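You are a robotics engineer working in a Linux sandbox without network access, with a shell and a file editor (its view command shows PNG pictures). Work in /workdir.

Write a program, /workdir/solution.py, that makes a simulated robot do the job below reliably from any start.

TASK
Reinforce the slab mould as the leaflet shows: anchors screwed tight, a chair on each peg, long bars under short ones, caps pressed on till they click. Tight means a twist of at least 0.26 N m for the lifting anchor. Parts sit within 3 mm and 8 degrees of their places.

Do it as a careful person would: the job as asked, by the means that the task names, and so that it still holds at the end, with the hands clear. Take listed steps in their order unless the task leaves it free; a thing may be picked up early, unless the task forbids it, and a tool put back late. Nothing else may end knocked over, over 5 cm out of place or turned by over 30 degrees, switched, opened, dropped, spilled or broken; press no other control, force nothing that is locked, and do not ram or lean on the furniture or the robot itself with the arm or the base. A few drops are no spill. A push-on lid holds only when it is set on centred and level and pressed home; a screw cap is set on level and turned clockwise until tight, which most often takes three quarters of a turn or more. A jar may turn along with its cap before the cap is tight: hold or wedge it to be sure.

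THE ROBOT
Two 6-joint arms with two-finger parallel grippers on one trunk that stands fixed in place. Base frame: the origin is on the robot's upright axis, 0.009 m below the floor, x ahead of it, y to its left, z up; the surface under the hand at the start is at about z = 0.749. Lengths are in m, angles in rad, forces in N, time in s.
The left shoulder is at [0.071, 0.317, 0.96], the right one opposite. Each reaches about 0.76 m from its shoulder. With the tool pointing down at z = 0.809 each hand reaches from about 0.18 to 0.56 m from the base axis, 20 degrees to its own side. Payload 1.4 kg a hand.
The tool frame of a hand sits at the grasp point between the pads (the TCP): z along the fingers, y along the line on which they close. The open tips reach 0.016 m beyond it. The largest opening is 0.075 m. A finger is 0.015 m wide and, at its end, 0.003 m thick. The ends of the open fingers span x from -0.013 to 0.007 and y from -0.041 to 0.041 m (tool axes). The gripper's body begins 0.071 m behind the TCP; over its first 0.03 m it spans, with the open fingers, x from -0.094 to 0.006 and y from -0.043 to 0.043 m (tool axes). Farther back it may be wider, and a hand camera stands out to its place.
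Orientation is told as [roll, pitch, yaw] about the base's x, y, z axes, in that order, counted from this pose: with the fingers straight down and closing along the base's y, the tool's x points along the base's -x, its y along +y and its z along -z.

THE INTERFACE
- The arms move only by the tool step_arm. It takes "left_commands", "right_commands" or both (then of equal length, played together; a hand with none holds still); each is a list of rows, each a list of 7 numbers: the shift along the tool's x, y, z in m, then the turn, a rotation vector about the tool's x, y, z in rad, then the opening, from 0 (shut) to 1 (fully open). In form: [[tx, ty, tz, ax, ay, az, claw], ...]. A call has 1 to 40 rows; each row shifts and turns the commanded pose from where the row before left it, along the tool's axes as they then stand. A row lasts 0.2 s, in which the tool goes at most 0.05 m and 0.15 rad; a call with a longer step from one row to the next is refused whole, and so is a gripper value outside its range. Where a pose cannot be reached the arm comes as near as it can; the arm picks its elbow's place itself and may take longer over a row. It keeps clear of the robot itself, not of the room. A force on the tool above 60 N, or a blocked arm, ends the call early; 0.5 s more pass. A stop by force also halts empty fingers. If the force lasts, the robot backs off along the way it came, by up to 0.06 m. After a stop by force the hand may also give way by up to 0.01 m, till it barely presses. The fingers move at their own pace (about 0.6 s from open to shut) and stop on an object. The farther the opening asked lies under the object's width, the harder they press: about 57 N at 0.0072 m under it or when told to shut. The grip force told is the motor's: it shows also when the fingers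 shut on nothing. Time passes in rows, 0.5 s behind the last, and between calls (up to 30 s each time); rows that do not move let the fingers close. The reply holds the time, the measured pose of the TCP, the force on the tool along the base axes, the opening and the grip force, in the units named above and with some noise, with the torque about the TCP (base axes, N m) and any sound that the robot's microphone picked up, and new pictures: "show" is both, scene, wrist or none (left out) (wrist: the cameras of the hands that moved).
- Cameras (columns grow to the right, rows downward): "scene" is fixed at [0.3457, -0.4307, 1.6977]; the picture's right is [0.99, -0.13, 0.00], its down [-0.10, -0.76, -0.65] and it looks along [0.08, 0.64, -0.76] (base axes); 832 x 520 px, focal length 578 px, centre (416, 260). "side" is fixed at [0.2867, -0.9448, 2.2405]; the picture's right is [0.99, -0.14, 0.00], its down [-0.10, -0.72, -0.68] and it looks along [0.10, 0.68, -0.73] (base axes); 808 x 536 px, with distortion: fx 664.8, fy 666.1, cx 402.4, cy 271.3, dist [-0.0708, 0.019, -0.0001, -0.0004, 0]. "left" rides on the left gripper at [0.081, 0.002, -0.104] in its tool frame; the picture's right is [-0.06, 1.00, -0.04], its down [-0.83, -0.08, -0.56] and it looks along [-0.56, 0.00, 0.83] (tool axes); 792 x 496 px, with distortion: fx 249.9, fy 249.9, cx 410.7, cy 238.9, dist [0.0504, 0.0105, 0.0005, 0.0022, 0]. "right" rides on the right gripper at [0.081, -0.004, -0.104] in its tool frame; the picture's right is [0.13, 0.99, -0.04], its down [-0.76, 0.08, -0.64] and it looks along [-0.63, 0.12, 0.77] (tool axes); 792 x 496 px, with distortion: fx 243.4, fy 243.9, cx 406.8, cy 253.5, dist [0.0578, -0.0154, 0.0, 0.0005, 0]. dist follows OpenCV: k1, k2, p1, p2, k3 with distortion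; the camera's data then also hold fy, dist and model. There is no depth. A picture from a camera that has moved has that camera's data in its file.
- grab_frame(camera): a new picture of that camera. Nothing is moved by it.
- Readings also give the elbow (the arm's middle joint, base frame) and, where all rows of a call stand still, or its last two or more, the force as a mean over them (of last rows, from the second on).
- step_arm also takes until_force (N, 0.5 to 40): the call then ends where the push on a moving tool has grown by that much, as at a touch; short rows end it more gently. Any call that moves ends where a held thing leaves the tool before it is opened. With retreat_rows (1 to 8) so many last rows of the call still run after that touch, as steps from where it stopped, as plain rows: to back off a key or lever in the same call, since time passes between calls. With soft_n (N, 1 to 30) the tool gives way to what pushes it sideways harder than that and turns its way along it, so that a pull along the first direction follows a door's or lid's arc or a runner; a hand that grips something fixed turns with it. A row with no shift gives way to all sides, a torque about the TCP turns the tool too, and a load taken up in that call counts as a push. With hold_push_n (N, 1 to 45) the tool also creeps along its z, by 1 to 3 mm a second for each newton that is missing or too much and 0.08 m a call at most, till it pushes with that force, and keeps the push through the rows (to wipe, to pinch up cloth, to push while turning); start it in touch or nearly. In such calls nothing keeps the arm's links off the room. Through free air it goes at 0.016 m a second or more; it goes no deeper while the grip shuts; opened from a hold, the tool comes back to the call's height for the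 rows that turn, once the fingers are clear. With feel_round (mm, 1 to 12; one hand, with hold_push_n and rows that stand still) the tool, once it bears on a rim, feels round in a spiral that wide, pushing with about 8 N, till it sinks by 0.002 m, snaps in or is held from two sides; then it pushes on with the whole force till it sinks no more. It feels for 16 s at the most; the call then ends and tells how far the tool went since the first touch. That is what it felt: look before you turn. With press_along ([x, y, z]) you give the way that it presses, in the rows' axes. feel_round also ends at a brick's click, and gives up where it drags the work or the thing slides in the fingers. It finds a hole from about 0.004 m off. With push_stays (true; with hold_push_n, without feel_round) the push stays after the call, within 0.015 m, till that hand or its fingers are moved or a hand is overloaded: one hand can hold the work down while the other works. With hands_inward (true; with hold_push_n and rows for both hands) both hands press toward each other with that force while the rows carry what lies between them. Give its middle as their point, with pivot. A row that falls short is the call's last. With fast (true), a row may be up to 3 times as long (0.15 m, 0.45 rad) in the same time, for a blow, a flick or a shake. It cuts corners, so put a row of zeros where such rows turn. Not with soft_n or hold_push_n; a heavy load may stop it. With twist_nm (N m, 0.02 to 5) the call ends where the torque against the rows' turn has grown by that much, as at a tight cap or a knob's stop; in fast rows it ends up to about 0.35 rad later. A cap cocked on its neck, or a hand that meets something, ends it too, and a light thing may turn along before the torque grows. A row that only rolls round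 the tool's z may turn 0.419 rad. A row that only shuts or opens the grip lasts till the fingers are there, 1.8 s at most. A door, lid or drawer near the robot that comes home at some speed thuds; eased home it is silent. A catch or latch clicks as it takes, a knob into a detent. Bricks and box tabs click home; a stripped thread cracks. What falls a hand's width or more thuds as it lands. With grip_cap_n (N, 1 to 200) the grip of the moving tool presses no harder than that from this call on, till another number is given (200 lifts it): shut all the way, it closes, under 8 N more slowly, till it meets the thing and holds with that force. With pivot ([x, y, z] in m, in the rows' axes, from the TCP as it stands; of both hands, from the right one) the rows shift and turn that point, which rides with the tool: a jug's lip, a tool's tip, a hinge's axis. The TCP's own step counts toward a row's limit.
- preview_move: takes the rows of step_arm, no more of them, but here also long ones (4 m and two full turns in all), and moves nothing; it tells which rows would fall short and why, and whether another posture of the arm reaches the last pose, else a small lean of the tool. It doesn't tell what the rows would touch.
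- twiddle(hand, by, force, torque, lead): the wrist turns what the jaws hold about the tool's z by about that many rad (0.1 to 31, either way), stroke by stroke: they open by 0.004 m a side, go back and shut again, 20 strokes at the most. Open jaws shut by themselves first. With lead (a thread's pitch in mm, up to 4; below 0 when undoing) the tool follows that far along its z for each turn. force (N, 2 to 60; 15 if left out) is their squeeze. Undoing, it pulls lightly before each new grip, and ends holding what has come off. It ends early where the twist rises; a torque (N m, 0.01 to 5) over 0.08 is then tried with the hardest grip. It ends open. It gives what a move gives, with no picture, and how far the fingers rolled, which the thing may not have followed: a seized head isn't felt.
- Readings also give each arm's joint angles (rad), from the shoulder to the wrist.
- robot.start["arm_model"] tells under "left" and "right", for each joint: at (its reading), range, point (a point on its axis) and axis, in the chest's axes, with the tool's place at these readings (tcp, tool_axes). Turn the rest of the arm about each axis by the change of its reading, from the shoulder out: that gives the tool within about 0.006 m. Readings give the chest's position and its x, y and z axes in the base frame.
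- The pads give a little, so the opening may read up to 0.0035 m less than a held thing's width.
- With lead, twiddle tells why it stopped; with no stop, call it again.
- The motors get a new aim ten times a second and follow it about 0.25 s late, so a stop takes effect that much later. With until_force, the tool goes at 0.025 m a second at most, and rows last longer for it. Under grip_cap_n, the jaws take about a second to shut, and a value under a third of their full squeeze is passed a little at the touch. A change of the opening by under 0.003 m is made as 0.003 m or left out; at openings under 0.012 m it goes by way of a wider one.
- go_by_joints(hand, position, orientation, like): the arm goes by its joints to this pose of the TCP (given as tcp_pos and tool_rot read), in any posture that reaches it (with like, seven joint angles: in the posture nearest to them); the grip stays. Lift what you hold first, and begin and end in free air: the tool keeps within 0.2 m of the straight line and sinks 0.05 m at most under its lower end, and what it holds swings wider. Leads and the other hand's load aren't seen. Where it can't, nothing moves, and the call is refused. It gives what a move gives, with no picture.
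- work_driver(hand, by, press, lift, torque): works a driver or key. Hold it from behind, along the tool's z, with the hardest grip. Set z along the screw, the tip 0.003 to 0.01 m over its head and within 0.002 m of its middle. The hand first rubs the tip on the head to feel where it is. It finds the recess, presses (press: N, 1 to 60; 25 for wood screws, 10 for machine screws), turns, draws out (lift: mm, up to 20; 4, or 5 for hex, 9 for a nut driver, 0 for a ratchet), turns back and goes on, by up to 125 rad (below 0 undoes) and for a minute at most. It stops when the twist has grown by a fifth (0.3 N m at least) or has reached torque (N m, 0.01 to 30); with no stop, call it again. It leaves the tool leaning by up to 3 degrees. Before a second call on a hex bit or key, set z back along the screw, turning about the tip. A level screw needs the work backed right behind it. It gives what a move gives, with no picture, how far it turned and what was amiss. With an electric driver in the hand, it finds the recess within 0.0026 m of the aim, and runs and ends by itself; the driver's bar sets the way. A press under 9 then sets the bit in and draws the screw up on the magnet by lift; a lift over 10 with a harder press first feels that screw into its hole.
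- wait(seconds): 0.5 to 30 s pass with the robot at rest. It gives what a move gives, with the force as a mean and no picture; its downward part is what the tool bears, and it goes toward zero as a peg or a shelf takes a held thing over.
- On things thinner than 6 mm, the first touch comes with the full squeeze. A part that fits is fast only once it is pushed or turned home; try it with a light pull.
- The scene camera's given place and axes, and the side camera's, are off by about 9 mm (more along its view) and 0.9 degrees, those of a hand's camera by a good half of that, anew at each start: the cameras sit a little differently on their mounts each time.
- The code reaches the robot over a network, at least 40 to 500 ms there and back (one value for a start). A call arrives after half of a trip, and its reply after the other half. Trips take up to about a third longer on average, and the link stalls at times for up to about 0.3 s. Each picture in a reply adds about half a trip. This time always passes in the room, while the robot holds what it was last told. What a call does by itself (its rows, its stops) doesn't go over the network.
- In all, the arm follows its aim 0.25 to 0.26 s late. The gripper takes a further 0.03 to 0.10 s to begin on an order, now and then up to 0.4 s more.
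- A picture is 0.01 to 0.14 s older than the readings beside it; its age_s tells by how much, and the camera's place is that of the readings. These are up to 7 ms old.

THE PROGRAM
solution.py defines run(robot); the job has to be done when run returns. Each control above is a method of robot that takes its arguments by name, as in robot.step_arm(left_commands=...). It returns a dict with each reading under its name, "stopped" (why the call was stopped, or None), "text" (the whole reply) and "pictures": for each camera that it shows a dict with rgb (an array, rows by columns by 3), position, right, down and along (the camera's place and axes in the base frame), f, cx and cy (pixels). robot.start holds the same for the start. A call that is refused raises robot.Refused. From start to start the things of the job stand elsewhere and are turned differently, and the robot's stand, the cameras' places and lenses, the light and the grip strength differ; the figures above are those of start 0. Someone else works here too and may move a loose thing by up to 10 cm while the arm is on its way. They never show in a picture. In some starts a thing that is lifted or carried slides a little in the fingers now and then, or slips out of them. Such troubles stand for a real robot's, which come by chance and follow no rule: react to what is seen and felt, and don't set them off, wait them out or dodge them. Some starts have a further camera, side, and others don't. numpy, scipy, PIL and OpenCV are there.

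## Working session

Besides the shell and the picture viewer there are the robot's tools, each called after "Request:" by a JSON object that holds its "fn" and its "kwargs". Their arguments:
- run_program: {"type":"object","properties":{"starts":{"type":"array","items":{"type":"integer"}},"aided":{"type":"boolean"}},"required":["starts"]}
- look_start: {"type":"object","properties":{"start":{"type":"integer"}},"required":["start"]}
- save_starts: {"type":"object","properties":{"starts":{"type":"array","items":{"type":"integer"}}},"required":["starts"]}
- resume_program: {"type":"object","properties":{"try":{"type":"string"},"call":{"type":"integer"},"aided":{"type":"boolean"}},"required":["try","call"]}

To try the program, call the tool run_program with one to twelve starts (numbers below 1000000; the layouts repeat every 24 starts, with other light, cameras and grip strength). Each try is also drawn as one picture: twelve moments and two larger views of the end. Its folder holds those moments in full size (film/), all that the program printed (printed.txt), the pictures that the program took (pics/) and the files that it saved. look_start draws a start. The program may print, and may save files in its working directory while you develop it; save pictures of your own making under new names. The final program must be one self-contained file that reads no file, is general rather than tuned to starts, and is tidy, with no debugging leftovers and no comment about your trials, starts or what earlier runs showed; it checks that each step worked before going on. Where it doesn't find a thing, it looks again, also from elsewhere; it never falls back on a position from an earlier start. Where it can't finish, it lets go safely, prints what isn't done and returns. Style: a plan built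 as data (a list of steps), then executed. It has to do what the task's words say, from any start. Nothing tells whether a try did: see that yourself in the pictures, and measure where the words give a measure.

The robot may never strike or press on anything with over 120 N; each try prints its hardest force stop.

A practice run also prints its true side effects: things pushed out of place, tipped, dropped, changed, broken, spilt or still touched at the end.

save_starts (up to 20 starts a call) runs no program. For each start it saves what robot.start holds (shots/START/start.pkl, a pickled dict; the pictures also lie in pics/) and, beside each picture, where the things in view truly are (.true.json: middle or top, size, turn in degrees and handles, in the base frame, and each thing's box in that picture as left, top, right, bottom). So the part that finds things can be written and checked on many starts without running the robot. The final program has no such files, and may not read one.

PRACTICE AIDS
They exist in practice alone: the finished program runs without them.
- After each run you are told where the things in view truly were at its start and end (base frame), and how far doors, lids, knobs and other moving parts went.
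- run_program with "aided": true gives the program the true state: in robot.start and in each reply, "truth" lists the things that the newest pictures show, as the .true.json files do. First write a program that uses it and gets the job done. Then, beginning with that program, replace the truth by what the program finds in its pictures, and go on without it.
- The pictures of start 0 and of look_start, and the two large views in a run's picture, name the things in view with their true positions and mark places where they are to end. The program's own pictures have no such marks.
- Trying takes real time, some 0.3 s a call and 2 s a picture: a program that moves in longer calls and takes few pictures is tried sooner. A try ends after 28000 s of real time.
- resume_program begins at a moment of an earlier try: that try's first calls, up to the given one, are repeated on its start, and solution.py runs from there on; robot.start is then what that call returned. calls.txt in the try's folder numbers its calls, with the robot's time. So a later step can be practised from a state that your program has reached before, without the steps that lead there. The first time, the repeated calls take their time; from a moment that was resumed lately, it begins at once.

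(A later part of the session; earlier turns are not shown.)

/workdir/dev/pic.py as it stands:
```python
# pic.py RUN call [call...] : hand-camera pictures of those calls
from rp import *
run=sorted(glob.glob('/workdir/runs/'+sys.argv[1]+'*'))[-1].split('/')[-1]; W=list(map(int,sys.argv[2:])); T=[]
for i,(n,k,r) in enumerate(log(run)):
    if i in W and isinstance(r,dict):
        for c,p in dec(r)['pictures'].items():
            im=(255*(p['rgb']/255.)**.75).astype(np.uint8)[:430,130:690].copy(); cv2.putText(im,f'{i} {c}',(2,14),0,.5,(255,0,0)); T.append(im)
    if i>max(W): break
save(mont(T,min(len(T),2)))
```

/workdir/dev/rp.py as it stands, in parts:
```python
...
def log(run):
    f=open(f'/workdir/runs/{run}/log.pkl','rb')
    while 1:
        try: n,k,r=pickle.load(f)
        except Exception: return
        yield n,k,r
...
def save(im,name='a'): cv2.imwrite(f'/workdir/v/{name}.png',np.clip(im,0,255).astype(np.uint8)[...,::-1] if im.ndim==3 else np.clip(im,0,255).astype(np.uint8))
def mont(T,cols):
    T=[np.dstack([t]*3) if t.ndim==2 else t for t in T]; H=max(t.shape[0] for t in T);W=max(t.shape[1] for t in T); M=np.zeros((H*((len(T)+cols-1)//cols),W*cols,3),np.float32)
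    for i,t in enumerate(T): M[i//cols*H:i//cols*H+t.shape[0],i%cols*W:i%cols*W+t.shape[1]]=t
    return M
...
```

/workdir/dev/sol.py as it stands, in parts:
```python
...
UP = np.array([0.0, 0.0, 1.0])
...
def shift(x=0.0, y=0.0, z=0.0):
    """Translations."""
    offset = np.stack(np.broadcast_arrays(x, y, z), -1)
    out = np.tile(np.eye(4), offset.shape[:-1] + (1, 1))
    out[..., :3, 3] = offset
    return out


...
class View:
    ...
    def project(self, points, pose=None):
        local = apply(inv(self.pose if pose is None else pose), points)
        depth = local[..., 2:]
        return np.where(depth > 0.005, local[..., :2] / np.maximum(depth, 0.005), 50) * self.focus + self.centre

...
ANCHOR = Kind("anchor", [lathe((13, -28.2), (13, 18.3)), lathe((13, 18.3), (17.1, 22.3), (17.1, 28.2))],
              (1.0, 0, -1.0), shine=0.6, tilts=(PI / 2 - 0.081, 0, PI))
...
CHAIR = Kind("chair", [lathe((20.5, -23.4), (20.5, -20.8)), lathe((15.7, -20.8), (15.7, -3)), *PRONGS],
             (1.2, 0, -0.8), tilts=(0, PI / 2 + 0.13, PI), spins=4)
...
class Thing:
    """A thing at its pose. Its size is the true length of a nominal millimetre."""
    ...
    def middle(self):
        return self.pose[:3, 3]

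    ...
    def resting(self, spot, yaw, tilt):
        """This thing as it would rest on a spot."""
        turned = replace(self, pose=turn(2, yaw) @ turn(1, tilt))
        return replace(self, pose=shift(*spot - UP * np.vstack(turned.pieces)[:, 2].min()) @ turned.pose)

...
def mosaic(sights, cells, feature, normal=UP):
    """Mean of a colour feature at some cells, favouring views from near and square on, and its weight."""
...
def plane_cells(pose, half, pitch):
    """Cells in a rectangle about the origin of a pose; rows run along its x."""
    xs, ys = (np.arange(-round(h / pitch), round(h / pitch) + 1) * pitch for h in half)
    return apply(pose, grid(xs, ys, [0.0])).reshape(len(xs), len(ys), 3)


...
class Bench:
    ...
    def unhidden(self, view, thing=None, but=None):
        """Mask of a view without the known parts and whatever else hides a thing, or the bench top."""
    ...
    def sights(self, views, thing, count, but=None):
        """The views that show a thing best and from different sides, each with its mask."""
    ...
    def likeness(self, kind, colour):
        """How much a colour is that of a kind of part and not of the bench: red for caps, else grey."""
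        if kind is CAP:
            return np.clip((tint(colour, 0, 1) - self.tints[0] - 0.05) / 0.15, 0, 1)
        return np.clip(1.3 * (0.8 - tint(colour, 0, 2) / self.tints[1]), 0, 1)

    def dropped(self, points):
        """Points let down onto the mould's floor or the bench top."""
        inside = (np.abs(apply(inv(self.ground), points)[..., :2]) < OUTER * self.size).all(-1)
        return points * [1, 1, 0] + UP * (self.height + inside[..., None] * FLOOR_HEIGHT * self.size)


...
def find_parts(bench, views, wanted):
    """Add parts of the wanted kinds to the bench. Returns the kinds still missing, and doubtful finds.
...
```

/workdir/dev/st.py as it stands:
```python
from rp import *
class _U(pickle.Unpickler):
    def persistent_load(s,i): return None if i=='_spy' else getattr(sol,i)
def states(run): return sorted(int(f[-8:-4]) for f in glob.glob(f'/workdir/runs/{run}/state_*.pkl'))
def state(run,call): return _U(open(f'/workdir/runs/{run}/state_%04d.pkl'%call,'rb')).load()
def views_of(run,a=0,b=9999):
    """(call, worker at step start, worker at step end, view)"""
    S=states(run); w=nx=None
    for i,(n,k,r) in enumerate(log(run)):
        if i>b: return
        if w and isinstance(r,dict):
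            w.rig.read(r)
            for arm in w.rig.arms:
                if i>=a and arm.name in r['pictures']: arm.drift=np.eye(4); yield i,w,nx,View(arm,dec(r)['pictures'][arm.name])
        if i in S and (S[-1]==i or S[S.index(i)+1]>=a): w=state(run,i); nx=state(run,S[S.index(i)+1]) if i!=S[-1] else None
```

Request:
{"fn": "run_program", "kwargs": {"starts": [356,354,357,338,339,343]}}

```text
start 356: the program ran to its end; ended at 2374 s after 1045 calls; force stops 0; side effects: none; picture: runs/039_start356/film.png
truly, at the start (base frame, m): bar chair middle [0.622, -0.263, 0.771], turned -171.0 degrees; bar chair middle [0.661, 0.056, 0.771], turned 118.0 degrees; bar chair middle [0.521, -0.142, 0.771], turned 70.0 degrees; bar chair middle [0.642, -0.02, 0.771], turned 114.0 degrees; bar chair middle [0.372, -0.219, 0.771], turned -69.0 degrees; bar chair middle [0.273, -0.148, 0.771], turned 31.0 degrees; short ribbed bar middle [0.604, 0.504, 0.768], turned -105.0 degrees; short ribbed bar middle [0.594, 0.465, 0.768], turned -105.0 degrees; short ribbed bar middle [0.564, 0.411, 0.768], turned -105.0 degrees; long ribbed bar middle [0.572, 0.382, 0.768], turned -105.0 degrees; long ribbed bar middle [0.561, 0.341, 0.768], turned -105.0 degrees; chair cap middle [0.745, -0.31, 0.755], turned 56.0 degrees; chair cap middle [0.288, -0.226, 0.755], turned -139.0 degrees; chair cap middle [0.459, -0.345, 0.755], turned 54.0 degrees; chair cap middle [0.398, -0.141, 0.755], turned 92.0 degrees; chair cap middle [0.234, -0.2, 0.755], turned -27.0 degrees
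truly, at the end (base frame, m): bar chair middle [0.59, 0.201, 0.794], turned 165.0 degrees; bar chair middle [0.467, 0.234, 0.794], turned 74.0 degrees; bar chair middle [0.436, 0.121, 0.794], turned -15.0 degrees; bar chair middle [0.406, 0.007, 0.794], turned 74.0 degrees; bar chair middle [0.53, -0.027, 0.794], turned -105.0 degrees; bar chair middle [0.56, 0.088, 0.794], turned 75.0 degrees; short ribbed bar middle [0.497, 0.105, 0.805], turned -105.0 degrees; short ribbed bar middle [0.467, -0.01, 0.805], turned -105.0 degrees; short ribbed bar middle [0.527, 0.217, 0.805], turned -105.0 degrees; long ribbed bar middle [0.56, 0.087, 0.795], turned 165.0 degrees; long ribbed bar middle [0.437, 0.121, 0.795], turned -15.0 degrees; chair cap middle [0.467, 0.234, 0.82], turned -108.0 degrees; chair cap middle [0.56, 0.088, 0.82], turned -153.0 degrees; chair cap middle [0.406, 0.007, 0.82], turned 114.0 degrees; chair cap middle [0.59, 0.201, 0.82], turned 113.0 degrees; chair cap middle [0.436, 0.121, 0.82], turned 9.0 degrees

start 354: the program ran to its end; ended at 4989 s after 1383 calls; force stops 0; side effects: none; picture: runs/039_start354/film.png
truly, at the start (base frame, m): bar chair middle [0.526, -0.126, 0.762], turned 60.0 degrees; bar chair middle [0.4, -0.109, 0.762], turned -178.0 degrees; bar chair middle [0.675, -0.013, 0.762], turned -165.0 degrees; bar chair middle [0.438, -0.333, 0.762], turned -75.0 degrees; bar chair middle [0.334, -0.201, 0.762], turned -75.0 degrees; bar chair middle [0.798, -0.244, 0.762], turned 112.0 degrees; short ribbed bar middle [0.612, 0.56, 0.745], turned -98.0 degrees; short ribbed bar middle [0.524, 0.495, 0.76], turned -99.0 degrees; short ribbed bar middle [0.512, 0.453, 0.76], turned -92.0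 degrees; long ribbed bar middle [0.51, 0.413, 0.76], turned -92.0 degrees; long ribbed bar middle [0.548, 0.333, 0.745], turned -87.0 degrees; chair cap middle [0.422, -0.213, 0.748], turned 23.0 degrees; chair cap middle [0.31, -0.322, 0.748], turned 168.0 degrees; chair cap middle [0.7, -0.172, 0.748], turned 35.0 degrees; chair cap middle [0.577, -0.341, 0.748], turned 156.0 degrees; chair cap middle [0.323, 0.074, 0.748], turned 104.0 degrees
truly, at the end (base frame, m): bar chair middle [0.56, 0.224, 0.782], turned 88.0 degrees; bar chair middle [0.556, 0.12, 0.782], turned -92.0 degrees; bar chair middle [0.446, 0.228, 0.782], turned -92.0 degrees; bar chair middle [0.443, 0.124, 0.782], turned -92.0 degrees; bar chair middle [0.552, 0.016, 0.782], turned -92.0 degrees; bar chair middle [0.439, 0.02, 0.782], turned -2.0 degrees; short ribbed bar middle [0.612, 0.56, 0.745], turned -98.0 degrees; short ribbed bar middle [0.524, 0.495, 0.76], turned -99.0 degrees; short ribbed bar middle [0.512, 0.453, 0.76], turned -92.0 degrees; long ribbed bar middle [0.502, 0.414, 0.76], turned -92.0 degrees; long ribbed bar middle [0.548, 0.333, 0.745], turned -87.0 degrees; chair cap middle [0.422, -0.213, 0.748], turned 23.0 degrees; chair cap middle [0.31, -0.322, 0.748], turned 168.0 degrees; chair cap middle [0.568, -0.221, 0.748], turned -39.0 degrees; chair cap middle [0.577, -0.341, 0.748], turned 156.0 degrees; chair cap middle [0.323, 0.074, 0.748], turned 104.0 degrees
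Stopped: the part does not come to sit in its place. Not done: chair at -60, 110 mm; long bar at 60, 0 mm; long bar at -60, 0 mm; short bar at 0, -110 mm; short bar at 0, 0 mm; short bar at 0, 110 mm; cap at 60, 0 mm; cap at 60, -110 mm; cap at 60, 110 mm; cap at -60, 0 mm; cap at -60, -110 mm; cap at -60, 110 mm.

start 357: the program ran to its end; ended at 3793 s after 1267 calls; force stops 0; side effects: none; picture: runs/039_start357/film.png
truly, at the start (base frame, m): bar chair middle [0.415, -0.365, 0.766], turned -160.0 degrees; bar chair middle [0.356, -0.245, 0.766], turned -93.0 degrees; bar chair middle [0.565, -0.261, 0.766], turned -31.0 degrees; bar chair middle [0.508, -0.348, 0.766], turned -56.0 degrees; bar chair middle [0.331, -0.134, 0.766], turned -55.0 degrees; bar chair middle [0.495, -0.465, 0.766], turned 61.0 degrees; short ribbed bar middle [0.59, 0.491, 0.748], turned -112.0 degrees; short ribbed bar middle [0.564, 0.413, 0.763], turned -101.0 degrees; short ribbed bar middle [0.54, 0.369, 0.763], turned -94.0 degrees; long ribbed bar middle [0.531, 0.268, 0.748], turned -100.0 degrees; long ribbed bar middle [0.543, 0.302, 0.763], turned -101.0 degrees; chair cap middle [0.479, -0.209, 0.751], turned -171.0 degrees; chair cap middle [0.433, -0.302, 0.751], turned 2.0 degrees; chair cap middle [0.678, -0.337, 0.751], turned -77.0 degrees; chair cap middle [0.322, 0.022, 0.751], turned 53.0 degrees; chair cap middle [0.263, -0.29, 0.751], turned 8.0 degrees
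truly, at the end (base frame, m): bar chair middle [0.551, 0.041, 0.785], turned 170.0 degrees; bar chair middle [0.441, 0.061, 0.785], turned -11.0 degrees; bar chair middle [0.46, 0.163, 0.785], turned 79.0 degrees; bar chair middle [0.532, -0.061, 0.785], turned -11.0 degrees; bar chair middle [0.57, 0.142, 0.785], turned 80.0 degrees; bar chair middle [0.422, -0.04, 0.785], turned 169.0 degrees; short ribbed bar middle [0.516, 0.153, 0.796], turned -100.0 degrees; short ribbed bar middle [0.479, -0.05, 0.796], turned -100.0 degrees; short ribbed bar middle [0.496, 0.051, 0.796], turned -101.0 degrees; long ribbed bar middle [0.441, 0.059, 0.787], turned 170.0 degrees; long ribbed bar middle [0.552, 0.042, 0.787], turned -11.0 degrees; chair cap middle [0.532, -0.061, 0.809], turned 19.0 degrees; chair cap middle [0.422, -0.04, 0.809], turned -45.0 degrees; chair cap middle [0.46, 0.163, 0.809], turned -32.0 degrees; chair cap middle [0.551, 0.041, 0.809], turned 74.0 degrees; chair cap middle [0.57, 0.142, 0.809], turned 109.0 degrees

start 338: the program ran to its end; ended at 2373 s after 1035 calls; force stops 0; side effects: none; picture: runs/039_start338/film.png
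truly, at the start (base frame, m): bar chair middle [0.633, 0.108, 0.772], turned 163.0 degrees; bar chair middle [0.318, -0.2, 0.772], turned -141.0 degrees; bar chair middle [0.513, -0.246, 0.772], turned 169.0 degrees; bar chair middle [0.699, -0.168, 0.772], turned 131.0 degrees; bar chair middle [0.448, -0.379, 0.772], turned -96.0 degrees; bar chair middle [0.429, -0.26, 0.772], turned -116.0 degrees; short ribbed bar middle [0.415, 0.489, 0.754], turned -93.0 degrees; short ribbed bar middle [0.424, 0.416, 0.769], turned -85.0 degrees; short ribbed bar middle [0.428, 0.379, 0.769], turned -85.0 degrees; long ribbed bar middle [0.424, 0.34, 0.769], turned -84.0 degrees; long ribbed bar middle [0.405, 0.25, 0.754], turned -84.0 degrees; chair cap middle [0.676, -0.286, 0.757], turned 71.0 degrees; chair cap middle [0.341, -0.305, 0.757], turned -48.0 degrees; chair cap middle [0.743, -0.36, 0.757], turned -123.0 degrees; chair cap middle [0.672, -0.113, 0.757], turned -155.0 degrees; chair cap middle [0.425, -0.202, 0.757], turned 16.0 degrees
truly, at the end (base frame, m): bar chair middle [0.393, 0.147, 0.791], turned -174.0 degrees; bar chair middle [0.515, 0.055, 0.791], turned -84.0 degrees; bar chair middle [0.506, 0.158, 0.791], turned -175.0 degrees; bar chair middle [0.413, -0.06, 0.791], turned 4.0 degrees; bar chair middle [0.526, -0.049, 0.791], turned 5.0 degrees; bar chair middle [0.403, 0.043, 0.791], turned -84.0 degrees; short ribbed bar middle [0.449, 0.152, 0.802], turned -84.0 degrees; short ribbed bar middle [0.469, -0.055, 0.802], turned -85.0 degrees; short ribbed bar middle [0.459, 0.049, 0.802], turned -83.0 degrees; long ribbed bar middle [0.515, 0.057, 0.793], turned -175.0 degrees; long ribbed bar middle [0.402, 0.042, 0.793], turned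 6.0 degrees; chair cap middle [0.413, -0.06, 0.815], turned 46.0 degrees; chair cap middle [0.506, 0.158, 0.815], turned 41.0 degrees; chair cap middle [0.393, 0.147, 0.815], turned -87.0 degrees; chair cap middle [0.515, 0.055, 0.815], turned 14.0 degrees; chair cap middle [0.403, 0.043, 0.815], turned -97.0 degrees

start 339: the program ran to its end; ended at 2397 s after 1027 calls; force stops 0; side effects: none; picture: runs/039_start339/film.png
truly, at the start (base frame, m): bar chair middle [0.559, -0.113, 0.756], turned 174.0 degrees; bar chair middle [0.328, -0.169, 0.756], turned 172.0 degrees; bar chair middle [0.61, -0.311, 0.756], turned 93.0 degrees; bar chair middle [0.501, -0.272, 0.756], turned -20.0 degrees; bar chair middle [0.612, -0.2, 0.756], turned 104.0 degrees; bar chair middle [0.205, 0.02, 0.756], turned 132.0 degrees; short ribbed bar middle [0.494, 0.509, 0.754], turned -103.0 degrees; short ribbed bar middle [0.485, 0.468, 0.754], turned -103.0 degrees; short ribbed bar middle [0.476, 0.426, 0.754], turned -103.0 degrees; long ribbed bar middle [0.467, 0.387, 0.753], turned -103.0 degrees; long ribbed bar middle [0.458, 0.346, 0.753], turned -103.0 degrees; chair cap middle [0.36, -0.232, 0.74], turned 82.0 degrees; chair cap middle [0.407, -0.179, 0.74], turned -43.0 degrees; chair cap middle [0.326, -0.278, 0.74], turned 89.0 degrees; chair cap middle [0.226, -0.097, 0.74], turned 119.0 degrees; chair cap middle [0.471, -0.179, 0.74], turned -116.0 degrees
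truly, at the end (base frame, m): bar chair middle [0.316, 0.006, 0.778], turned -102.0 degrees; bar chair middle [0.464, 0.09, 0.778], turned -103.0 degrees; bar chair middle [0.489, 0.203, 0.778], turned 167.0 degrees; bar chair middle [0.439, -0.022, 0.778], turned -12.0 degrees; bar chair middle [0.341, 0.118, 0.778], turned 168.0 degrees; bar chair middle [0.367, 0.231, 0.778], turned -13.0 degrees; short ribbed bar middle [0.379, -0.008, 0.79], turned -103.0 degrees; short ribbed bar middle [0.404, 0.104, 0.79], turned -103.0 degrees; short ribbed bar middle [0.428, 0.217, 0.79], turned -103.0 degrees; long ribbed bar middle [0.342, 0.117, 0.78], turned -13.0 degrees; long ribbed bar middle [0.464, 0.09, 0.78], turned -13.0 degrees; chair cap middle [0.439, -0.022, 0.804], turned -4.0 degrees; chair cap middle [0.367, 0.231, 0.804], turned -45.0 degrees; chair cap middle [0.316, 0.006, 0.804], turned 23.0 degrees; chair cap middle [0.464, 0.09, 0.804], turned 62.0 degrees; chair cap middle [0.341, 0.118, 0.804], turned 98.0 degrees

start 343: the program ran to its end; ended at 1729 s after 955 calls; force stops 0; side effects: none; picture: runs/039_start343/film.png
truly, at the start (base frame, m): bar chair middle [0.632, 0.206, 0.767], turned 58.0 degrees; bar chair middle [0.631, -0.019, 0.767], turned -98.0 degrees; bar chair middle [0.274, 0.339, 0.767], turned 23.0 degrees; bar chair middle [0.443, -0.128, 0.767], turned -8.0 degrees; bar chair middle [0.629, 0.121, 0.767], turned 113.0 degrees; bar chair middle [0.263, 0.061, 0.767], turned -8.0 degrees; short ribbed bar middle [0.384, 0.78, 0.765], turned -84.0 degrees; short ribbed bar middle [0.389, 0.741, 0.765], turned -84.0 degrees; short ribbed bar middle [0.393, 0.7, 0.765], turned -84.0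 degrees; long ribbed bar middle [0.397, 0.662, 0.765], turned -84.0 degrees; long ribbed bar middle [0.402, 0.623, 0.765], turned -84.0 degrees; chair cap middle [0.562, 0.179, 0.752], turned -97.0 degrees; chair cap middle [0.45, 0.058, 0.752], turned 165.0 degrees; chair cap middle [0.326, 0.009, 0.752], turned 112.0 degrees; chair cap middle [0.383, 0.123, 0.752], turned 28.0 degrees; chair cap middle [0.287, 0.148, 0.752], turned -179.0 degrees
truly, at the end (base frame, m): bar chair middle [0.37, 0.367, 0.788], turned 96.0 degrees; bar chair middle [0.382, 0.257, 0.788], turned -173.0 degrees; bar chair middle [0.359, 0.474, 0.788], turned -86.0 degrees; bar chair middle [0.501, 0.271, 0.788], turned 7.0 degrees; bar chair middle [0.477, 0.487, 0.788], turned -173.0 degrees; bar chair middle [0.488, 0.38, 0.788], turned 7.0 degrees; short ribbed bar middle [0.429, 0.373, 0.799], turned -84.0 degrees; short ribbed bar middle [0.442, 0.264, 0.799], turned -84.0 degrees; short ribbed bar middle [0.418, 0.48, 0.799], turned -84.0 degrees; long ribbed bar middle [0.37, 0.367, 0.789], turned -174.0 degrees; long ribbed bar middle [0.489, 0.379, 0.789], turned -174.0 degrees; chair cap middle [0.359, 0.474, 0.813], turned -17.0 degrees; chair cap middle [0.488, 0.38, 0.813], turned 166.0 degrees; chair cap middle [0.37, 0.367, 0.813], turned -68.0 degrees; chair cap middle [0.477, 0.487, 0.813], turned 139.0 degrees; chair cap middle [0.501, 0.271, 0.813], turned -114.0 degrees
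```

```bash
cd /workdir; for s in 354 356 357 338 339 343; do echo "== $s"; grep -E "TROUBLE|drag|ODD|PUSH|ASIDE|leant|CRASH|SHOVE|shove|AWAY|pull" runs/039_start$s/notes.txt | sed -E 's/(\]) \[[^]]*\] (\[[^]]*\])$/\1 \2/' | cut -c1-110; done
```

```text
== 354
76 TROUBLE the anchor has moved 
117 pull [1.4 0.5 3.8] [7.4 9.0 -5.2]
234 TROUBLE the anchor is not where it was 
290 TROUBLE the anchor is not where it was 
339 pull [-0.5 -0.3 2.5] [0.5 -0.6 -6.4]
347 pull [1.3 -0.3 2.3] [-2.1 0.8 -8.2]
487 ODD 3.84 right [0.676 -0.012 0.761] [0 0 0]
501 TROUBLE the chair is not where it was 
537 ASIDE 1.02 right [0.701 -0.171 0.746] [0 0 0]
560 ODD 5.37 right [0.799 -0.243 0.761] [0 0 0]
576 TROUBLE the chair has slid in the fingers 
576 AWAY 0.31 [0.851 -0.524 -0.038 0.374 -0.271 0.757]
596 TROUBLE the chair is not where it was 
605 ODD 0.41 right [0.389 -0.289 0.756] [0 0 0]
614 AWAY 0.28 [0.327 -0.877 -0.351 0.385 -0.149 0.758]
623 ODD 0.45 right [0.385 -0.149 0.758] [0 0 0]
632 AWAY 0.08 [-0.032 0.999 -0.038 0.343 -0.264 0.757]
1167 SHOVE 5.72 left [0.667 -0.021 0.756] [-0.002 -0.06 0]
1185 shove [-2.1 -60.0 0.0] [-2.1 -56.5 -1.2] 48 48
1220 ODD 2.87 right [0.698 -0.063 0.756] [0 0 0]
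1230 AWAY 0.37 [0.307 -0.885 -0.351 0.484 -0.298 0.758]
1239 ODD 0.45 right [0.484 -0.298 0.758] [0 0 0]
1248 AWAY 0.06 [-0.017 0.999 -0.038 0.514 -0.266 0.758]
1270 TROUBLE the chair is held so that it can't be put there 
1270 AWAY 1.54 [-0.262 -0.841 0.473 0.376 -0.287 0.766]
1290 TROUBLE the chair is not where it was 
1298 ODD 0.44 right [0.371 -0.306 0.756] [0 0 0]
1309 AWAY 0.07 [-0.005 -0.999 -0.038 0.472 -0.153 0.757]
1328 TROUBLE the chair is held so that it can't be put there 
1328 AWAY 0.51 [-0.989 -0.145 -0.038 0.488 -0.285 0.759]
1339 TROUBLE the chair has moved 
1351 TROUBLE the chair is held so that it can't be put there 
== 356
88 TROUBLE the anchor has moved 
129 pull [1.2 -0.8 2.3] [12.3 -6.3 -6.6]
241 pull [0.3 -0.5 1.8] [-2.8 0.9 -9.6]
412 SHOVE 7.61 left [0.643 -0.019 0.77] [-0.024 -0.093 0]
429 shove [-24.5 -93.3 0.0] [-25.5 -94.5 -2.8] 78 78
457 ODD 1.39 right [0.657 -0.104 0.77] [0 0 0]
498 SHOVE 7.19 left [0.662 0.057 0.77] [-0.051 -0.193 0]
521 shove [-50.7 -193.5 0.0] [-49.3 -190.7 3.2] 153 153
644 TROUBLE the fingers don't get round the long bar 
895 TROUBLE the left hand was stopped: it fell short 
961 ODD 2.50 right [0.746 -0.309 0.753] [0 0 0]
== 357
116 pull [0.9 0.6 2.4] [9.2 7.2 -5.9]
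201 ODD 2.50 right [0.651 -0.084 0.757] [0 0 0]
215 TROUBLE the fingers don't get round the anchor 
216 PUSH 2.42 right [0.652 -0.084 0.757] [-0.017 -0.088 0]
232 drag [-16.6 -88.4 0.0] [-15.8 -99.4 -15.6]
240 PUSH 1.73 right [0.65 -0.098 0.757] [-0.017 -0.088 0]
251 drag [-16.6 -88.4 0.0] [-31.3 -88.6 -25.6]
259 ODD 1.14 right [0.65 -0.126 0.757] [0 0 0]
295 TROUBLE the anchor is not where it was 
333 TROUBLE the anchor is not where it was 
596 pull [0.36 -0.348 1.3] [4.6 -3.8 -5.3]
1003 ODD 2.06 left [0.59 0.491 0.747] [0 0 0]
== 338
94 pull [0.673 0.585 1.1] [-9.4 -10.0 -12.5]
158 ASIDE 1.46 right [0.673 -0.113 0.755] [0 0 0]
179 SHOVE 3.61 left [0.637 -0.041 0.762] [0.013 -0.134 0]
198 shove [12.6 -134.4 0.0] [14.4 -132.6 6.7] 105 105
217 ODD 1.48 right [0.691 -0.082 0.762] [0 0 0]
261 pull [-0.777 0.303 1.2] [-5.0 1.0 -9.0]
418 TROUBLE the chair is not where it was 
489 TROUBLE the left hand has met something 
568 PUSH 1.15 left [0.405 0.251 0.752] [-0.001 0.015 -0]
579 drag [-1.4 14.9 -0.0] [-4.6 25.1 -4.5]
695 TROUBLE the short bar is not where it was 
988 ODD 2.70 right [0.744 -0.36 0.755] [0 0 0]
== 339
100 TROUBLE the anchor is not where it was 
135 ODD 0.87 left [0.191 -0.183 0.746] [0 0 0]
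170 TROUBLE the left hand has met something 
174 TROUBLE the left hand has met something 
178 TROUBLE the left hand has met something 
182 TROUBLE the left hand has met something 
215 pull [0.197 0.147 0.831] [5.8 4.8 -11.1]
305 TROUBLE the anchor has moved 
342 pull [1.0 0.7 1.6] [0.5 -1.3 -7.7]
515 ASIDE 0.63 right [0.226 -0.098 0.738] [0 0 0]
536 SHOVE 6.71 left [0.204 0.019 0.754] [0.066 0.293 -0]
562 shove [65.8 292.7 -0.0] [66.3 295.5 2.1] 231 231
592 SHOVE 2.66 left [0.278 0.306 0.754] [0.007 0.029 -0]
605 shove [6.6 29.3 -0.0] [6.6 30.6 0.0] 27 27
== 343
93 pull [0.862 0.708 1.2] [1.1 -1.1 -9.0]
180 TROUBLE the anchor has slid in the fingers 
210 pull [-0.474 0.399 0.707] [-3.6 -1.6 -7.2]
345 TROUBLE the chair is not where it was 
434 ODD 4.15 right [0.273 0.339 0.766] [0 0 0]
853 ODD 0.91 left [0.562 0.179 0.75] [0 0 0]
915 TROUBLE the cap does not go into its seat 
```

```bash
cd /workdir; cat > n2.sh <<'E'
#!/bin/bash
# n2.sh RUN FROM TO [extra exclude regex]
awk -v a=$2 -v b=$3 '($1>=a && $1<=b)' runs/$1/notes.txt | grep -vE "register|^[0-9]+ end |twist${4:+|$4}" | cut -c1-${W:-125}
E
chmod +x n2.sh; ./n2.sh 039_start339 150 186 "^1[56][0-9] servo"; echo; ./n2.sh 039_start338 478 492; echo;  ./n2.sh 039_start357 268 345 "servo|search"; grep -c search runs/039_start357/notes.txt; grep search runs/039_start357/notes.txt | awk '$1>333' | cut -c1-100| awk 'NR%6==0' | head -20
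```

```text
150 hold 35.30 0.86 44 [-0.0 -0.0 0.1 -0.1 2.2 0.2]
153 hold 35.30 0.00 0 [-0 0 0 0 -0 0]
157 LEG left 1.18 True [0.385 0.197 0.781] [0.39 0.048 0.781]
159 sight anchor 0.92 155 [0.4 -1.8 -0.0 0.0 -0.0 0.0]
165 take 34.08
166 hold 35.60 0.96 150 [-0.5 -0.0 -0.0 -2.4 -23.9 -0.0]
168 hold 35.60 0.66 150 [-0.1 0.0 0.1 -1.6 -8.6 -0.0]
170 servo 0.00 [1.9 2.5 31.0 -5.1 -22.3 -1.6] [1.4 1.7 16.2]
170 TROUBLE the left hand has met something 
170 LEG left 1.13 True None [0.39 0.048 0.781]
172 hold 35.60 0.79 150 [-0.1 -0.1 0.0 1.6 -2.2 0.1]
173 servo 0.00 [3.8 0.0 5.1 -7.2 -15.3 6.1] [6.0 -4.4 3.3]
174 servo 0.00 [2.3 0.7 30.4 -17.6 -28.6 3.7] [2.2 0.0 13.4]
174 TROUBLE the left hand has met something 
174 LEG left 1.13 True None [0.39 0.048 0.781]
176 hold 35.60 0.65 152 [-0.1 -0.1 0.0 4.7 -4.1 0.2]
177 servo 0.00 [3.2 -2.3 5.6 -8.7 -8.6 6.3] [4.5 -3.3 1.9]
178 servo 0.00 [1.3 -1.8 30.5 -22.8 -27.5 1.5] [3.8 -3.7 15.2]
178 TROUBLE the left hand has met something 
178 LEG left 2.35 False None [0.434 0.016 0.781]
180 hold 35.60 0.97 155 [-0.4 0.3 -0.0 -5.4 -10.2 -0.2]
181 servo 0.00 [4.1 -5.6 3.7 -32.1 -17.8 -0.0] [0.7 -0.4 -2.5]
182 servo 0.00 [-0.3 -1.7 19.3 -15.3 -0.4 0.4] [1.8 -1.3 8.5]
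182 TROUBLE the left hand has met something 
182 LEG left 2.36 False None [0.293 0.048 0.781]
184 hold 35.60 0.96 152 [0.1 -0.1 -0.1 -3.0 -0.6 -0.1]
185 servo 0.00 [1.4 1.4 -2.3 3.1 2.2 5.4] [-1.2 1.5 -2.7]
186 servo 0.00 [1.9 -0.6 -0.1 -1.8 -3.0 1.5] [-0.6 0.7 -1.9]

478 servo 0.50 [-0.0 0.9 -0.3 2.2 -1.3 0.2] [-0.1 0.3 1.0]
479 servo 3 [0.1 0.4 0.8 1.9 -1.8 -1.0] [-0.4 -0.7 5.9]
479 seat [0.136 0.414 -1.2]
482 sight chair 0.96 240 [-0.6 0.2 -0.0 0.0 -0.0 4.6]
482 SITS chair [-0.6 0.3 -0.0 0.0 -0.0 4.6]
482 STEP 7 chair at -60, 110 mm cpu 162.67
482 LEG left 4.75 False [0.676 0.064 0.77] [0.289 0.448 0.77]
485 sight chair 0.91 328 [-0.1 -0.4 -0.0 -0.0 0.0 6.8]
486 servo 0.00 [0.0 -0.2 7.4 -4.5 -12.8 6.5] [5.9 -2.5 -0.3]
487 servo 0.00 [-3.8 0.8 -1.3 4.1 8.2 -1.1] [-8.8 1.7 1.2]
488 servo 0.00 [-3.7 0.7 -7.4 4.1 18.0 1.4] [-6.9 2.1 1.5]
488 sight chair 0.89 375 [0.2 -0.5 -0.1 -0.0 0.0 16.0]
489 servo 0.00 [-8.6 3.3 -17.4 8.2 42.1 -1.0] [6.8 -1.3 -1.5]
489 TROUBLE the left hand has met something 
490 LEG left 6.12 False [0.676 0.064 0.769] [0.288 0.434 0.77]
492 sight chair 0.93 339 [-0.3 -0.5 -0.1 -0.0 0.0 -23.6]

274 take 33.93
275 hold 31.80 0.91 162 [0.1 0.3 0.1 -0.4 1.9 4.3]
275 LEG right 5.14 False None [0.312 -0.331 0.757]
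277 hold 31.80 0.92 225 [-0.1 -0.2 0.1 0.2 -0.2 -2.4]
280 hold 31.80 0.88 223 [0.0 0.0 -0.1 -0.1 8.7 1.1]
284 LEG right 4.08 False [0.312 -0.331 0.757] [0.462 0.09 0.789]
286 sight anchor 0.85 205 [-1.0 -0.7 0.0 -0.0 -0.0 -1.6]
292 take 33.82
293 TEXT step_arm stopped in row 7 (right hand): the held thing left the tool; the commanded pose is now the measured one
295 TROUBLE the anchor is not where it was 
303 LEG right 4.08 False [0.309 -0.355 0.757] [0.434 0.023 0.789]
305 sight anchor 0.89 206 [-0.4 -0.654 0.025 -0 -0 0.834]
311 take 34.03
312 hold 31.90 0.74 230 [0.4 -0.2 -0.1 2.8 -4.3 -3.2]
314 hold 31.90 0.84 209 [0.2 0.1 -0.2 0.1 -8.3 -0.1]
317 hold 31.90 0.98 27 [-0.06 -0.003 -0.047 0.139 -1.5 -0.161]
321 LEG left 1.29 True [0.434 0.023 0.789] [0.506 0.102 0.789]
324 sight anchor 0.82 140 [-3.1 -0.6 -0.0 0.0 -0.0 0.0]
330 take 34.35
331 TEXT step_arm stopped in row 6 (left hand): the held thing left the tool; the commanded pose is now the measured one
333 TROUBLE the anchor is not where it was 
78
356 search ['anchor'] [('anchor', 0.38), ('anchor', 0.37), ('anchor', 0.24)]
379 search ['anchor'] [('anchor', 0.26), ('anchor', 0.26), ('anchor', 0.25)]
396 search ['anchor'] [('anchor', 0.29), ('anchor', 0.29), ('anchor', 0.29)]
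423 search ['anchor'] [('anchor', 0.35), ('anchor', 0.31), ('anchor', 0.26)]
440 search ['anchor'] [('anchor', 0.29), ('anchor', 0.27), ('anchor', 0.26)]
466 search ['anchor'] [('anchor', 0.31), ('anchor', 0.29), ('anchor', 0.27)]
484 search ['anchor'] [('anchor', 0.26), ('anchor', 0.24), ('anchor', 0.23)]
507 search ['anchor'] [('anchor', 0.43), ('anchor', 0.41), ('anchor', 0.4)]
523 search ['anchor'] [('anchor', 0.33), ('anchor', 0.33), ('anchor', 0.28)]
549 search ['anchor'] [('anchor', 0.28), ('anchor', 0.27), ('anchor', 0.26)]
566 search ['anchor'] [('anchor', 0.31), ('anchor', 0.3), ('anchor', 0.24)]
```

```bash
cd /workdir; ./n2.sh 039_start339 90 149 "servo" | cut -c1-110 | awk '!/search/ || NR%4==0'; ./n2.sh 039_start339 186 330 "servo|stroke|take|hold" | cut -c1-110 | awk '!/search/ || NR%3==0';  ./n2.sh 039_start357 568 590 "servo"; cd dev; python3 pic.py 039_start339 168 180; cp ../v/a.png ../v/b.png; python3 - <<'E'
from rp import *
print([i for i,(n,k,r) in enumerate(log('039_start357')) if 324<=i<=360 and isinstance(r,dict) and r['pictures']])
E
```

```text
90 LEG left 1.18 True [0.403 0.12 0.781] [0.39 0.048 0.781]
93 sight anchor 0.16 157 [7.2 -7.4 -0.0 0.0 -0.0 0.0]
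100 inspect anchor 0.08 498 [-1.5 -2.0 -0.3 -5.7 3.2 0.0]
100 TROUBLE the anchor is not where it was 
114 search ['anchor'] [('anchor', 0.38), ('anchor', 0.37), ('anchor', 0.26)]
124 search ['anchor'] [('anchor', 0.5), ('anchor', 0.33), ('anchor', 0.31)]
135 LEG left inf True [0.191 -0.183 0.746] [0.39 0.048 0.781]
135 ODD 0.87 left [0.191 -0.183 0.746] [-1.1 1.2 0.831 1.0 -0.444 -1.1] [0 0 0]
137 sight anchor 0.93 129 [-1.0 -1.1 0.0 0.0 0.0 3.7]
140 sight anchor 0.89 138 [-0.1 0.2 0.1 0.0 0.0 -10.0]
147 take 33.79
148 hold 35.30 0.86 72 [0.1 -0.2 0.1 1.4 1.5 -2.6]
148 LEG left 3.43 False None [0.385 0.197 0.781]
191 LEG right 1.30 True [0.293 0.048 0.781] [0.39 0.048 0.781]
194 sight anchor 0.81 133 [-0.686 0.402 0.02 0 -0 0]
213 seat [0.105 -0.259 -0.9]
215 pull [0.197 0.147 0.831] [5.8 4.8 -11.1]
264 TEXT step_arm stopped in row 6 (right hand): the torque grew by the amount asked; the commanded pose is no
275 inspect anchor 0.75 504 [-0.3 0.0 -1.1 10.1 -3.6 0.0]
275 SITS anchor [-0.3 -0.0 -0.8 10.6 -1.3 -0.0]
275 STEP 1 anchor at 0, 55 mm cpu 143.94
283 search [] [('anchor', 0.45), ('anchor', 0.45), ('anchor', 0.4)]
283 LEG right 5.78 False [0.423 0.046 0.768] [0.332 0.063 0.768]
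286 sight anchor 0.82 163 [0.5 -0.1 -0.1 -0.0 0.0 2.1]
302 LEG left 3.50 False [0.332 0.063 0.768] [0.459 0.025 0.781]
305 sight anchor 0.72 204 [-11.2 -3.7 -0.0 0.0 -0.0 74.4]
305 TROUBLE the anchor has moved 
305 LEG left 4.25 False [0.321 0.06 0.768] [0.379 0.112 0.781]
307 sight anchor 0.81 187 [-0.0 0.4 -0.0 0.0 -0.0 4.7]
323 LEG left 1.18 True [0.379 0.112 0.781] [0.416 0.16 0.781]
325 sight anchor 0.79 168 [-1.8 -0.7 -0.0 0.0 -0.0 0.0]
575 search [] [('anchor', 0.34), ('anchor', 0.3), ('anchor', 0.3)]
575 LEG left 1.29 True [0.425 0.027 0.789] [0.506 0.102 0.789]
577 sight anchor 0.86 149 [0.126 0.175 0.013 0 -0 -0]
583 take 33.82
584 hold 31.70 0.81 143 [-0.4 0.1 0.1 -0.7 -8.6 0.2]
586 hold 31.70 0.91 149 [-0.4 0.0 0.2 -0.1 -17.0 0.0]
589 hold 31.70 0.89 144 [-0.2 0.1 0.2 4.0 -6.9 -0.9]
[324, 331, 336, 339, 342, 344, 347, 350, 353, 356, 359]
```

View /workdir/v/b.png

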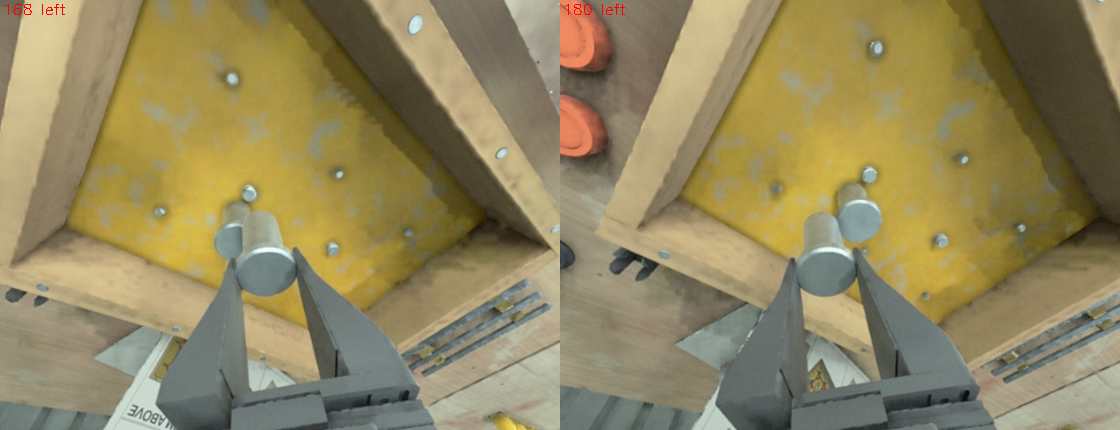

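```bash
cd /workdir; ./n2.sh 039_start354 487 540 "search" | cut -c1-110; grep -E "search \[\]|STEP|LEG" runs/039_start354/notes.txt | awk '$1>200 && $1<300 || $1>640&&$1<1225' | cut -c1-110;  cat > dev/t65.py <<'E'
# search test bench
from st import *
np.set_printoptions(precision=3,suppress=True)
CASES=[('039_start339',100,135,ANCHOR,(0.42,0.046),[(0.191,-0.183)]),('039_start357',333,372,ANCHOR,(0.425,0.027),[]),('039_start357',373,410,ANCHOR,(0.425,0.027),[]),
 ('039_start354',501,537,CHAIR,(0.667,-0.021),[(0.799,-0.243)]),('039_start354',700,740,CHAIR,(0.667,-0.021),[]),('039_start354',1194,1220,CHAIR,(0.698,-0.063),[]),('037_start332',785,825,CHAIR,(0.651,0.018),[]),
 ('039_start339',275,283,ANCHOR,(0.423,0.046),[]),('039_start357',295,303,ANCHOR,(0.309,-0.355),[]),('039_start354',596,605,CHAIR,(0.389,-0.289),[])]
def case(k):
    run,a,z,kind,xy,keep=CASES[k]; L=list(views_of(run,a+1,z)); w=L[0][1]; b=w.bench
    b.parts=[p for p in b.parts if p.kind is not kind or p in b.fixed or any(norm(p.middle[:2]-q)<.02 for q in keep)]
    return w,b,[v for *_,v in L],kind,np.array(xy)
if __name__=='__main__':
  for k in map(int,sys.argv[1:]):
    w,b,V,kind,xy=case(k); out=[]; t=time.time()
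    for n in range(3,len(V)+1,2):
        P=list(b.parts); left,d=find_parts(b,V[:n],[kind]); new=[p for p in b.parts if p not in P]; b.parts=P
        near=[p for p in new+d if norm(p.middle[:2]-xy)<.02]
        out.append('%s%.2f/%d'%('OK' if new and near and near[0] is new[0] else 'WRONG' if new else '-',near[0].match if near else 0,near[0].seen if near else 0))
    print(k,kind.name,*out,'%.1fs'%((time.time()-t)/len(out)),flush=True)
E
cd dev; export OMP_NUM_THREADS=1; (python3 t65.py 0 1 2 3 7 > /tmp/a1 2>&1 &  python3 t65.py 4 5 6 8 9 > /tmp/a2 2>&1; wait); cat /tmp/a1 /tmp/a2
```

```text
487 sight chair 0.95 171 [-0.3 0.5 0.1 -0.0 -0.0 -1.6]
487 SITS chair [-0.3 0.5 0.1 -0.0 -0.0 -1.6]
487 STEP 6 chair at -60, -110 mm cpu 155.72
487 LEG left inf True [0.799 -0.243 0.761] [0.44 0.021 0.781]
487 ODD 3.84 right [0.676 -0.012 0.761] [0.314 1.3 0.72 0.208 0.446 0.16] [0 0 0]
489 sight chair 0.90 87 [-1.9 -0.2 -0.8 0.0 0.0 -10.2]
490 servo 0.00 [-3.6 -1.9 -13.4 -5.0 24.2 -0.7] [9.1 2.5 -2.7]
491 servo 0.00 [0.7 -1.2 -0.6 1.7 4.3 -0.8] [11.4 2.8 -1.2]
492 servo 0.00 [-0.7 0.8 -1.9 1.3 0.7 3.3] [6.4 2.0 -1.8]
492 sight chair 0.82 21 [4.7 2.1 0.2 0.0 -0.0 -0.8]
493 servo 0.00 [-0.5 0.1 -0.6 -2.3 0.9 -0.5] [-6.0 -2.4 -0.4]
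494 servo 0.00 [3.7 -0.5 7.2 2.8 -16.2 0.8] [4.1 0.8 0.8]
495 servo 0.00 [-0.7 0.8 0.0 0.2 -2.0 -4.1] [6.9 2.3 -0.1]
496 take 30.82
497 hold 29.10 0.81 174 [-3.5 2.3 2.6 -118.7 57.3 -90.1]
497 LEG right 3.06 False None [0.469 -0.294 0.761]
499 TEXT step_arm stopped in row 6 (right hand): the held thing left the tool; the commanded pose is now the m
501 TROUBLE the chair is not where it was 
537 LEG left inf True [0.799 -0.243 0.761] [0.44 0.021 0.781]
537 ASIDE 1.02 right [0.701 -0.171 0.746] [0.174 1.3 0.864 0.247 0.087 -0.019] [0 0 0]
539 sight cap 0.97 148 [-2.0 -0.5 0.1 0.0 -0.0 0.0]
540 servo 0.00 [-0.6 -2.3 1.1 -1.9 1.0 -2.4] [-2.9 -0.3 1.9]
202 STEP 1 anchor at 0, 55 mm cpu 95.50
202 LEG right 5.50 False [0.534 -0.196 0.753] [0.467 -0.269 0.753]
221 LEG right 4.36 False [0.467 -0.269 0.753] [0.426 0.159 0.785]
278 search [] [('anchor', 0.29), ('anchor', 0.28), ('anchor', 0.26)]
278 LEG left 1.18 True [0.423 0.145 0.785] [0.502 0.175 0.785]
296 search [] [('anchor', 0.61), ('anchor', 0.33), ('anchor', 0.28)]
296 LEG left 4.14 False [0.433 0.182 0.773] [0.365 0.533 0.766]
641 LEG left 4.25 False [0.343 -0.264 0.757] [0.372 0.477 0.761]
662 LEG left 1.28 True [0.372 0.477 0.761] [0.44 0.021 0.781]
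684 STEP 7 chair at -60, 110 mm cpu 295.47
1167 search [] [('chair', 0.37), ('chair', 0.29), ('chair', 0.27)]
1167 LEG left inf True [0.667 -0.021 0.756] [0.447 0.228 0.781]
1207 search [] [('chair', 0.28), ('chair', 0.19), ('chair', 0.17)]
1220 LEG left inf True [0.698 -0.063 0.756] [0.447 0.228 0.781]
0 anchor -0.23/304 -0.00/0 -0.00/0 -0.00/0 -0.19/444 -0.19/444 1.1s
1 anchor -0.00/0 -0.00/0 -0.00/0 -0.00/0 -0.00/0 -0.00/0 1.3s
2 anchor -0.20/312 -0.00/0 -0.22/510 -0.00/0 -0.00/0 -0.00/0 1.1s
3 chair -0.33/361 -0.33/361 -0.33/361 -0.33/442 -0.33/442 -0.33/442 2.6s
7 anchor OK0.73/251 0.4s
4 chair -0.42/189 -0.39/332 -0.28/477 -0.28/477 -0.28/477 -0.28/477 -0.28/477 2.4s
5 chair -0.41/241 OK0.69/247 OK0.72/281 OK0.72/281 1.6s
6 chair -0.25/122 -0.25/122 -0.35/131 -0.35/131 -0.35/131 -0.35/131 2.0s
8 anchor OK0.67/427 0.5s
9 chair OK0.81/410 1.6s
```

```bash
cd /workdir/dev; cat > t66.py <<'E'
from t65 import *
T=[]
for k in (0,1,3,6):
    w,b,V,kind,xy=case(k)
    plane=b.dropped(plane_cells(shift(*xy,0),(0.099,0.099),0.003)); S=[(v,b.unhidden(v)) for v in V[:8]]
    for h in (0.014,0.05 if kind is ANCHOR else 0.028):
        im,wt=mosaic(S,plane+h*UP,lambda c:b.likeness(kind,c)); T.append(cv2.resize(np.float32(255*im*np.minimum(wt/.1,1)),(200,200)))
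    p=Thing(kind,np.eye(4),b.size).resting(b.dropped(np.r_[xy,0]),0,0 if kind is ANCHOR else kind.tilts[1])
    s=b.sights(V,p,4)
    for v,m in s:
        c=v.project(p.middle); kk=200/(0.11*v.focus/norm(v.eye-p.middle)); M=np.array([[kk,0,100-kk*c[0]],[0,kk,100-kk*c[1]]])
        im=(255*(cv2.warpAffine(v.rgb,M,(200,200),flags=cv2.INTER_CUBIC)/255.)**.7); mm=cv2.warpAffine(m,M,(200,200)); im[(mm==0)&(np.indices((200,200)).sum(0)%6==0)]=(255,0,255); T.append(im)
    T+= [np.zeros((200,200,3))]*(4-len(s))
save(mont(T,6))
E
python3 t66.py
```

```text
(no output)
```

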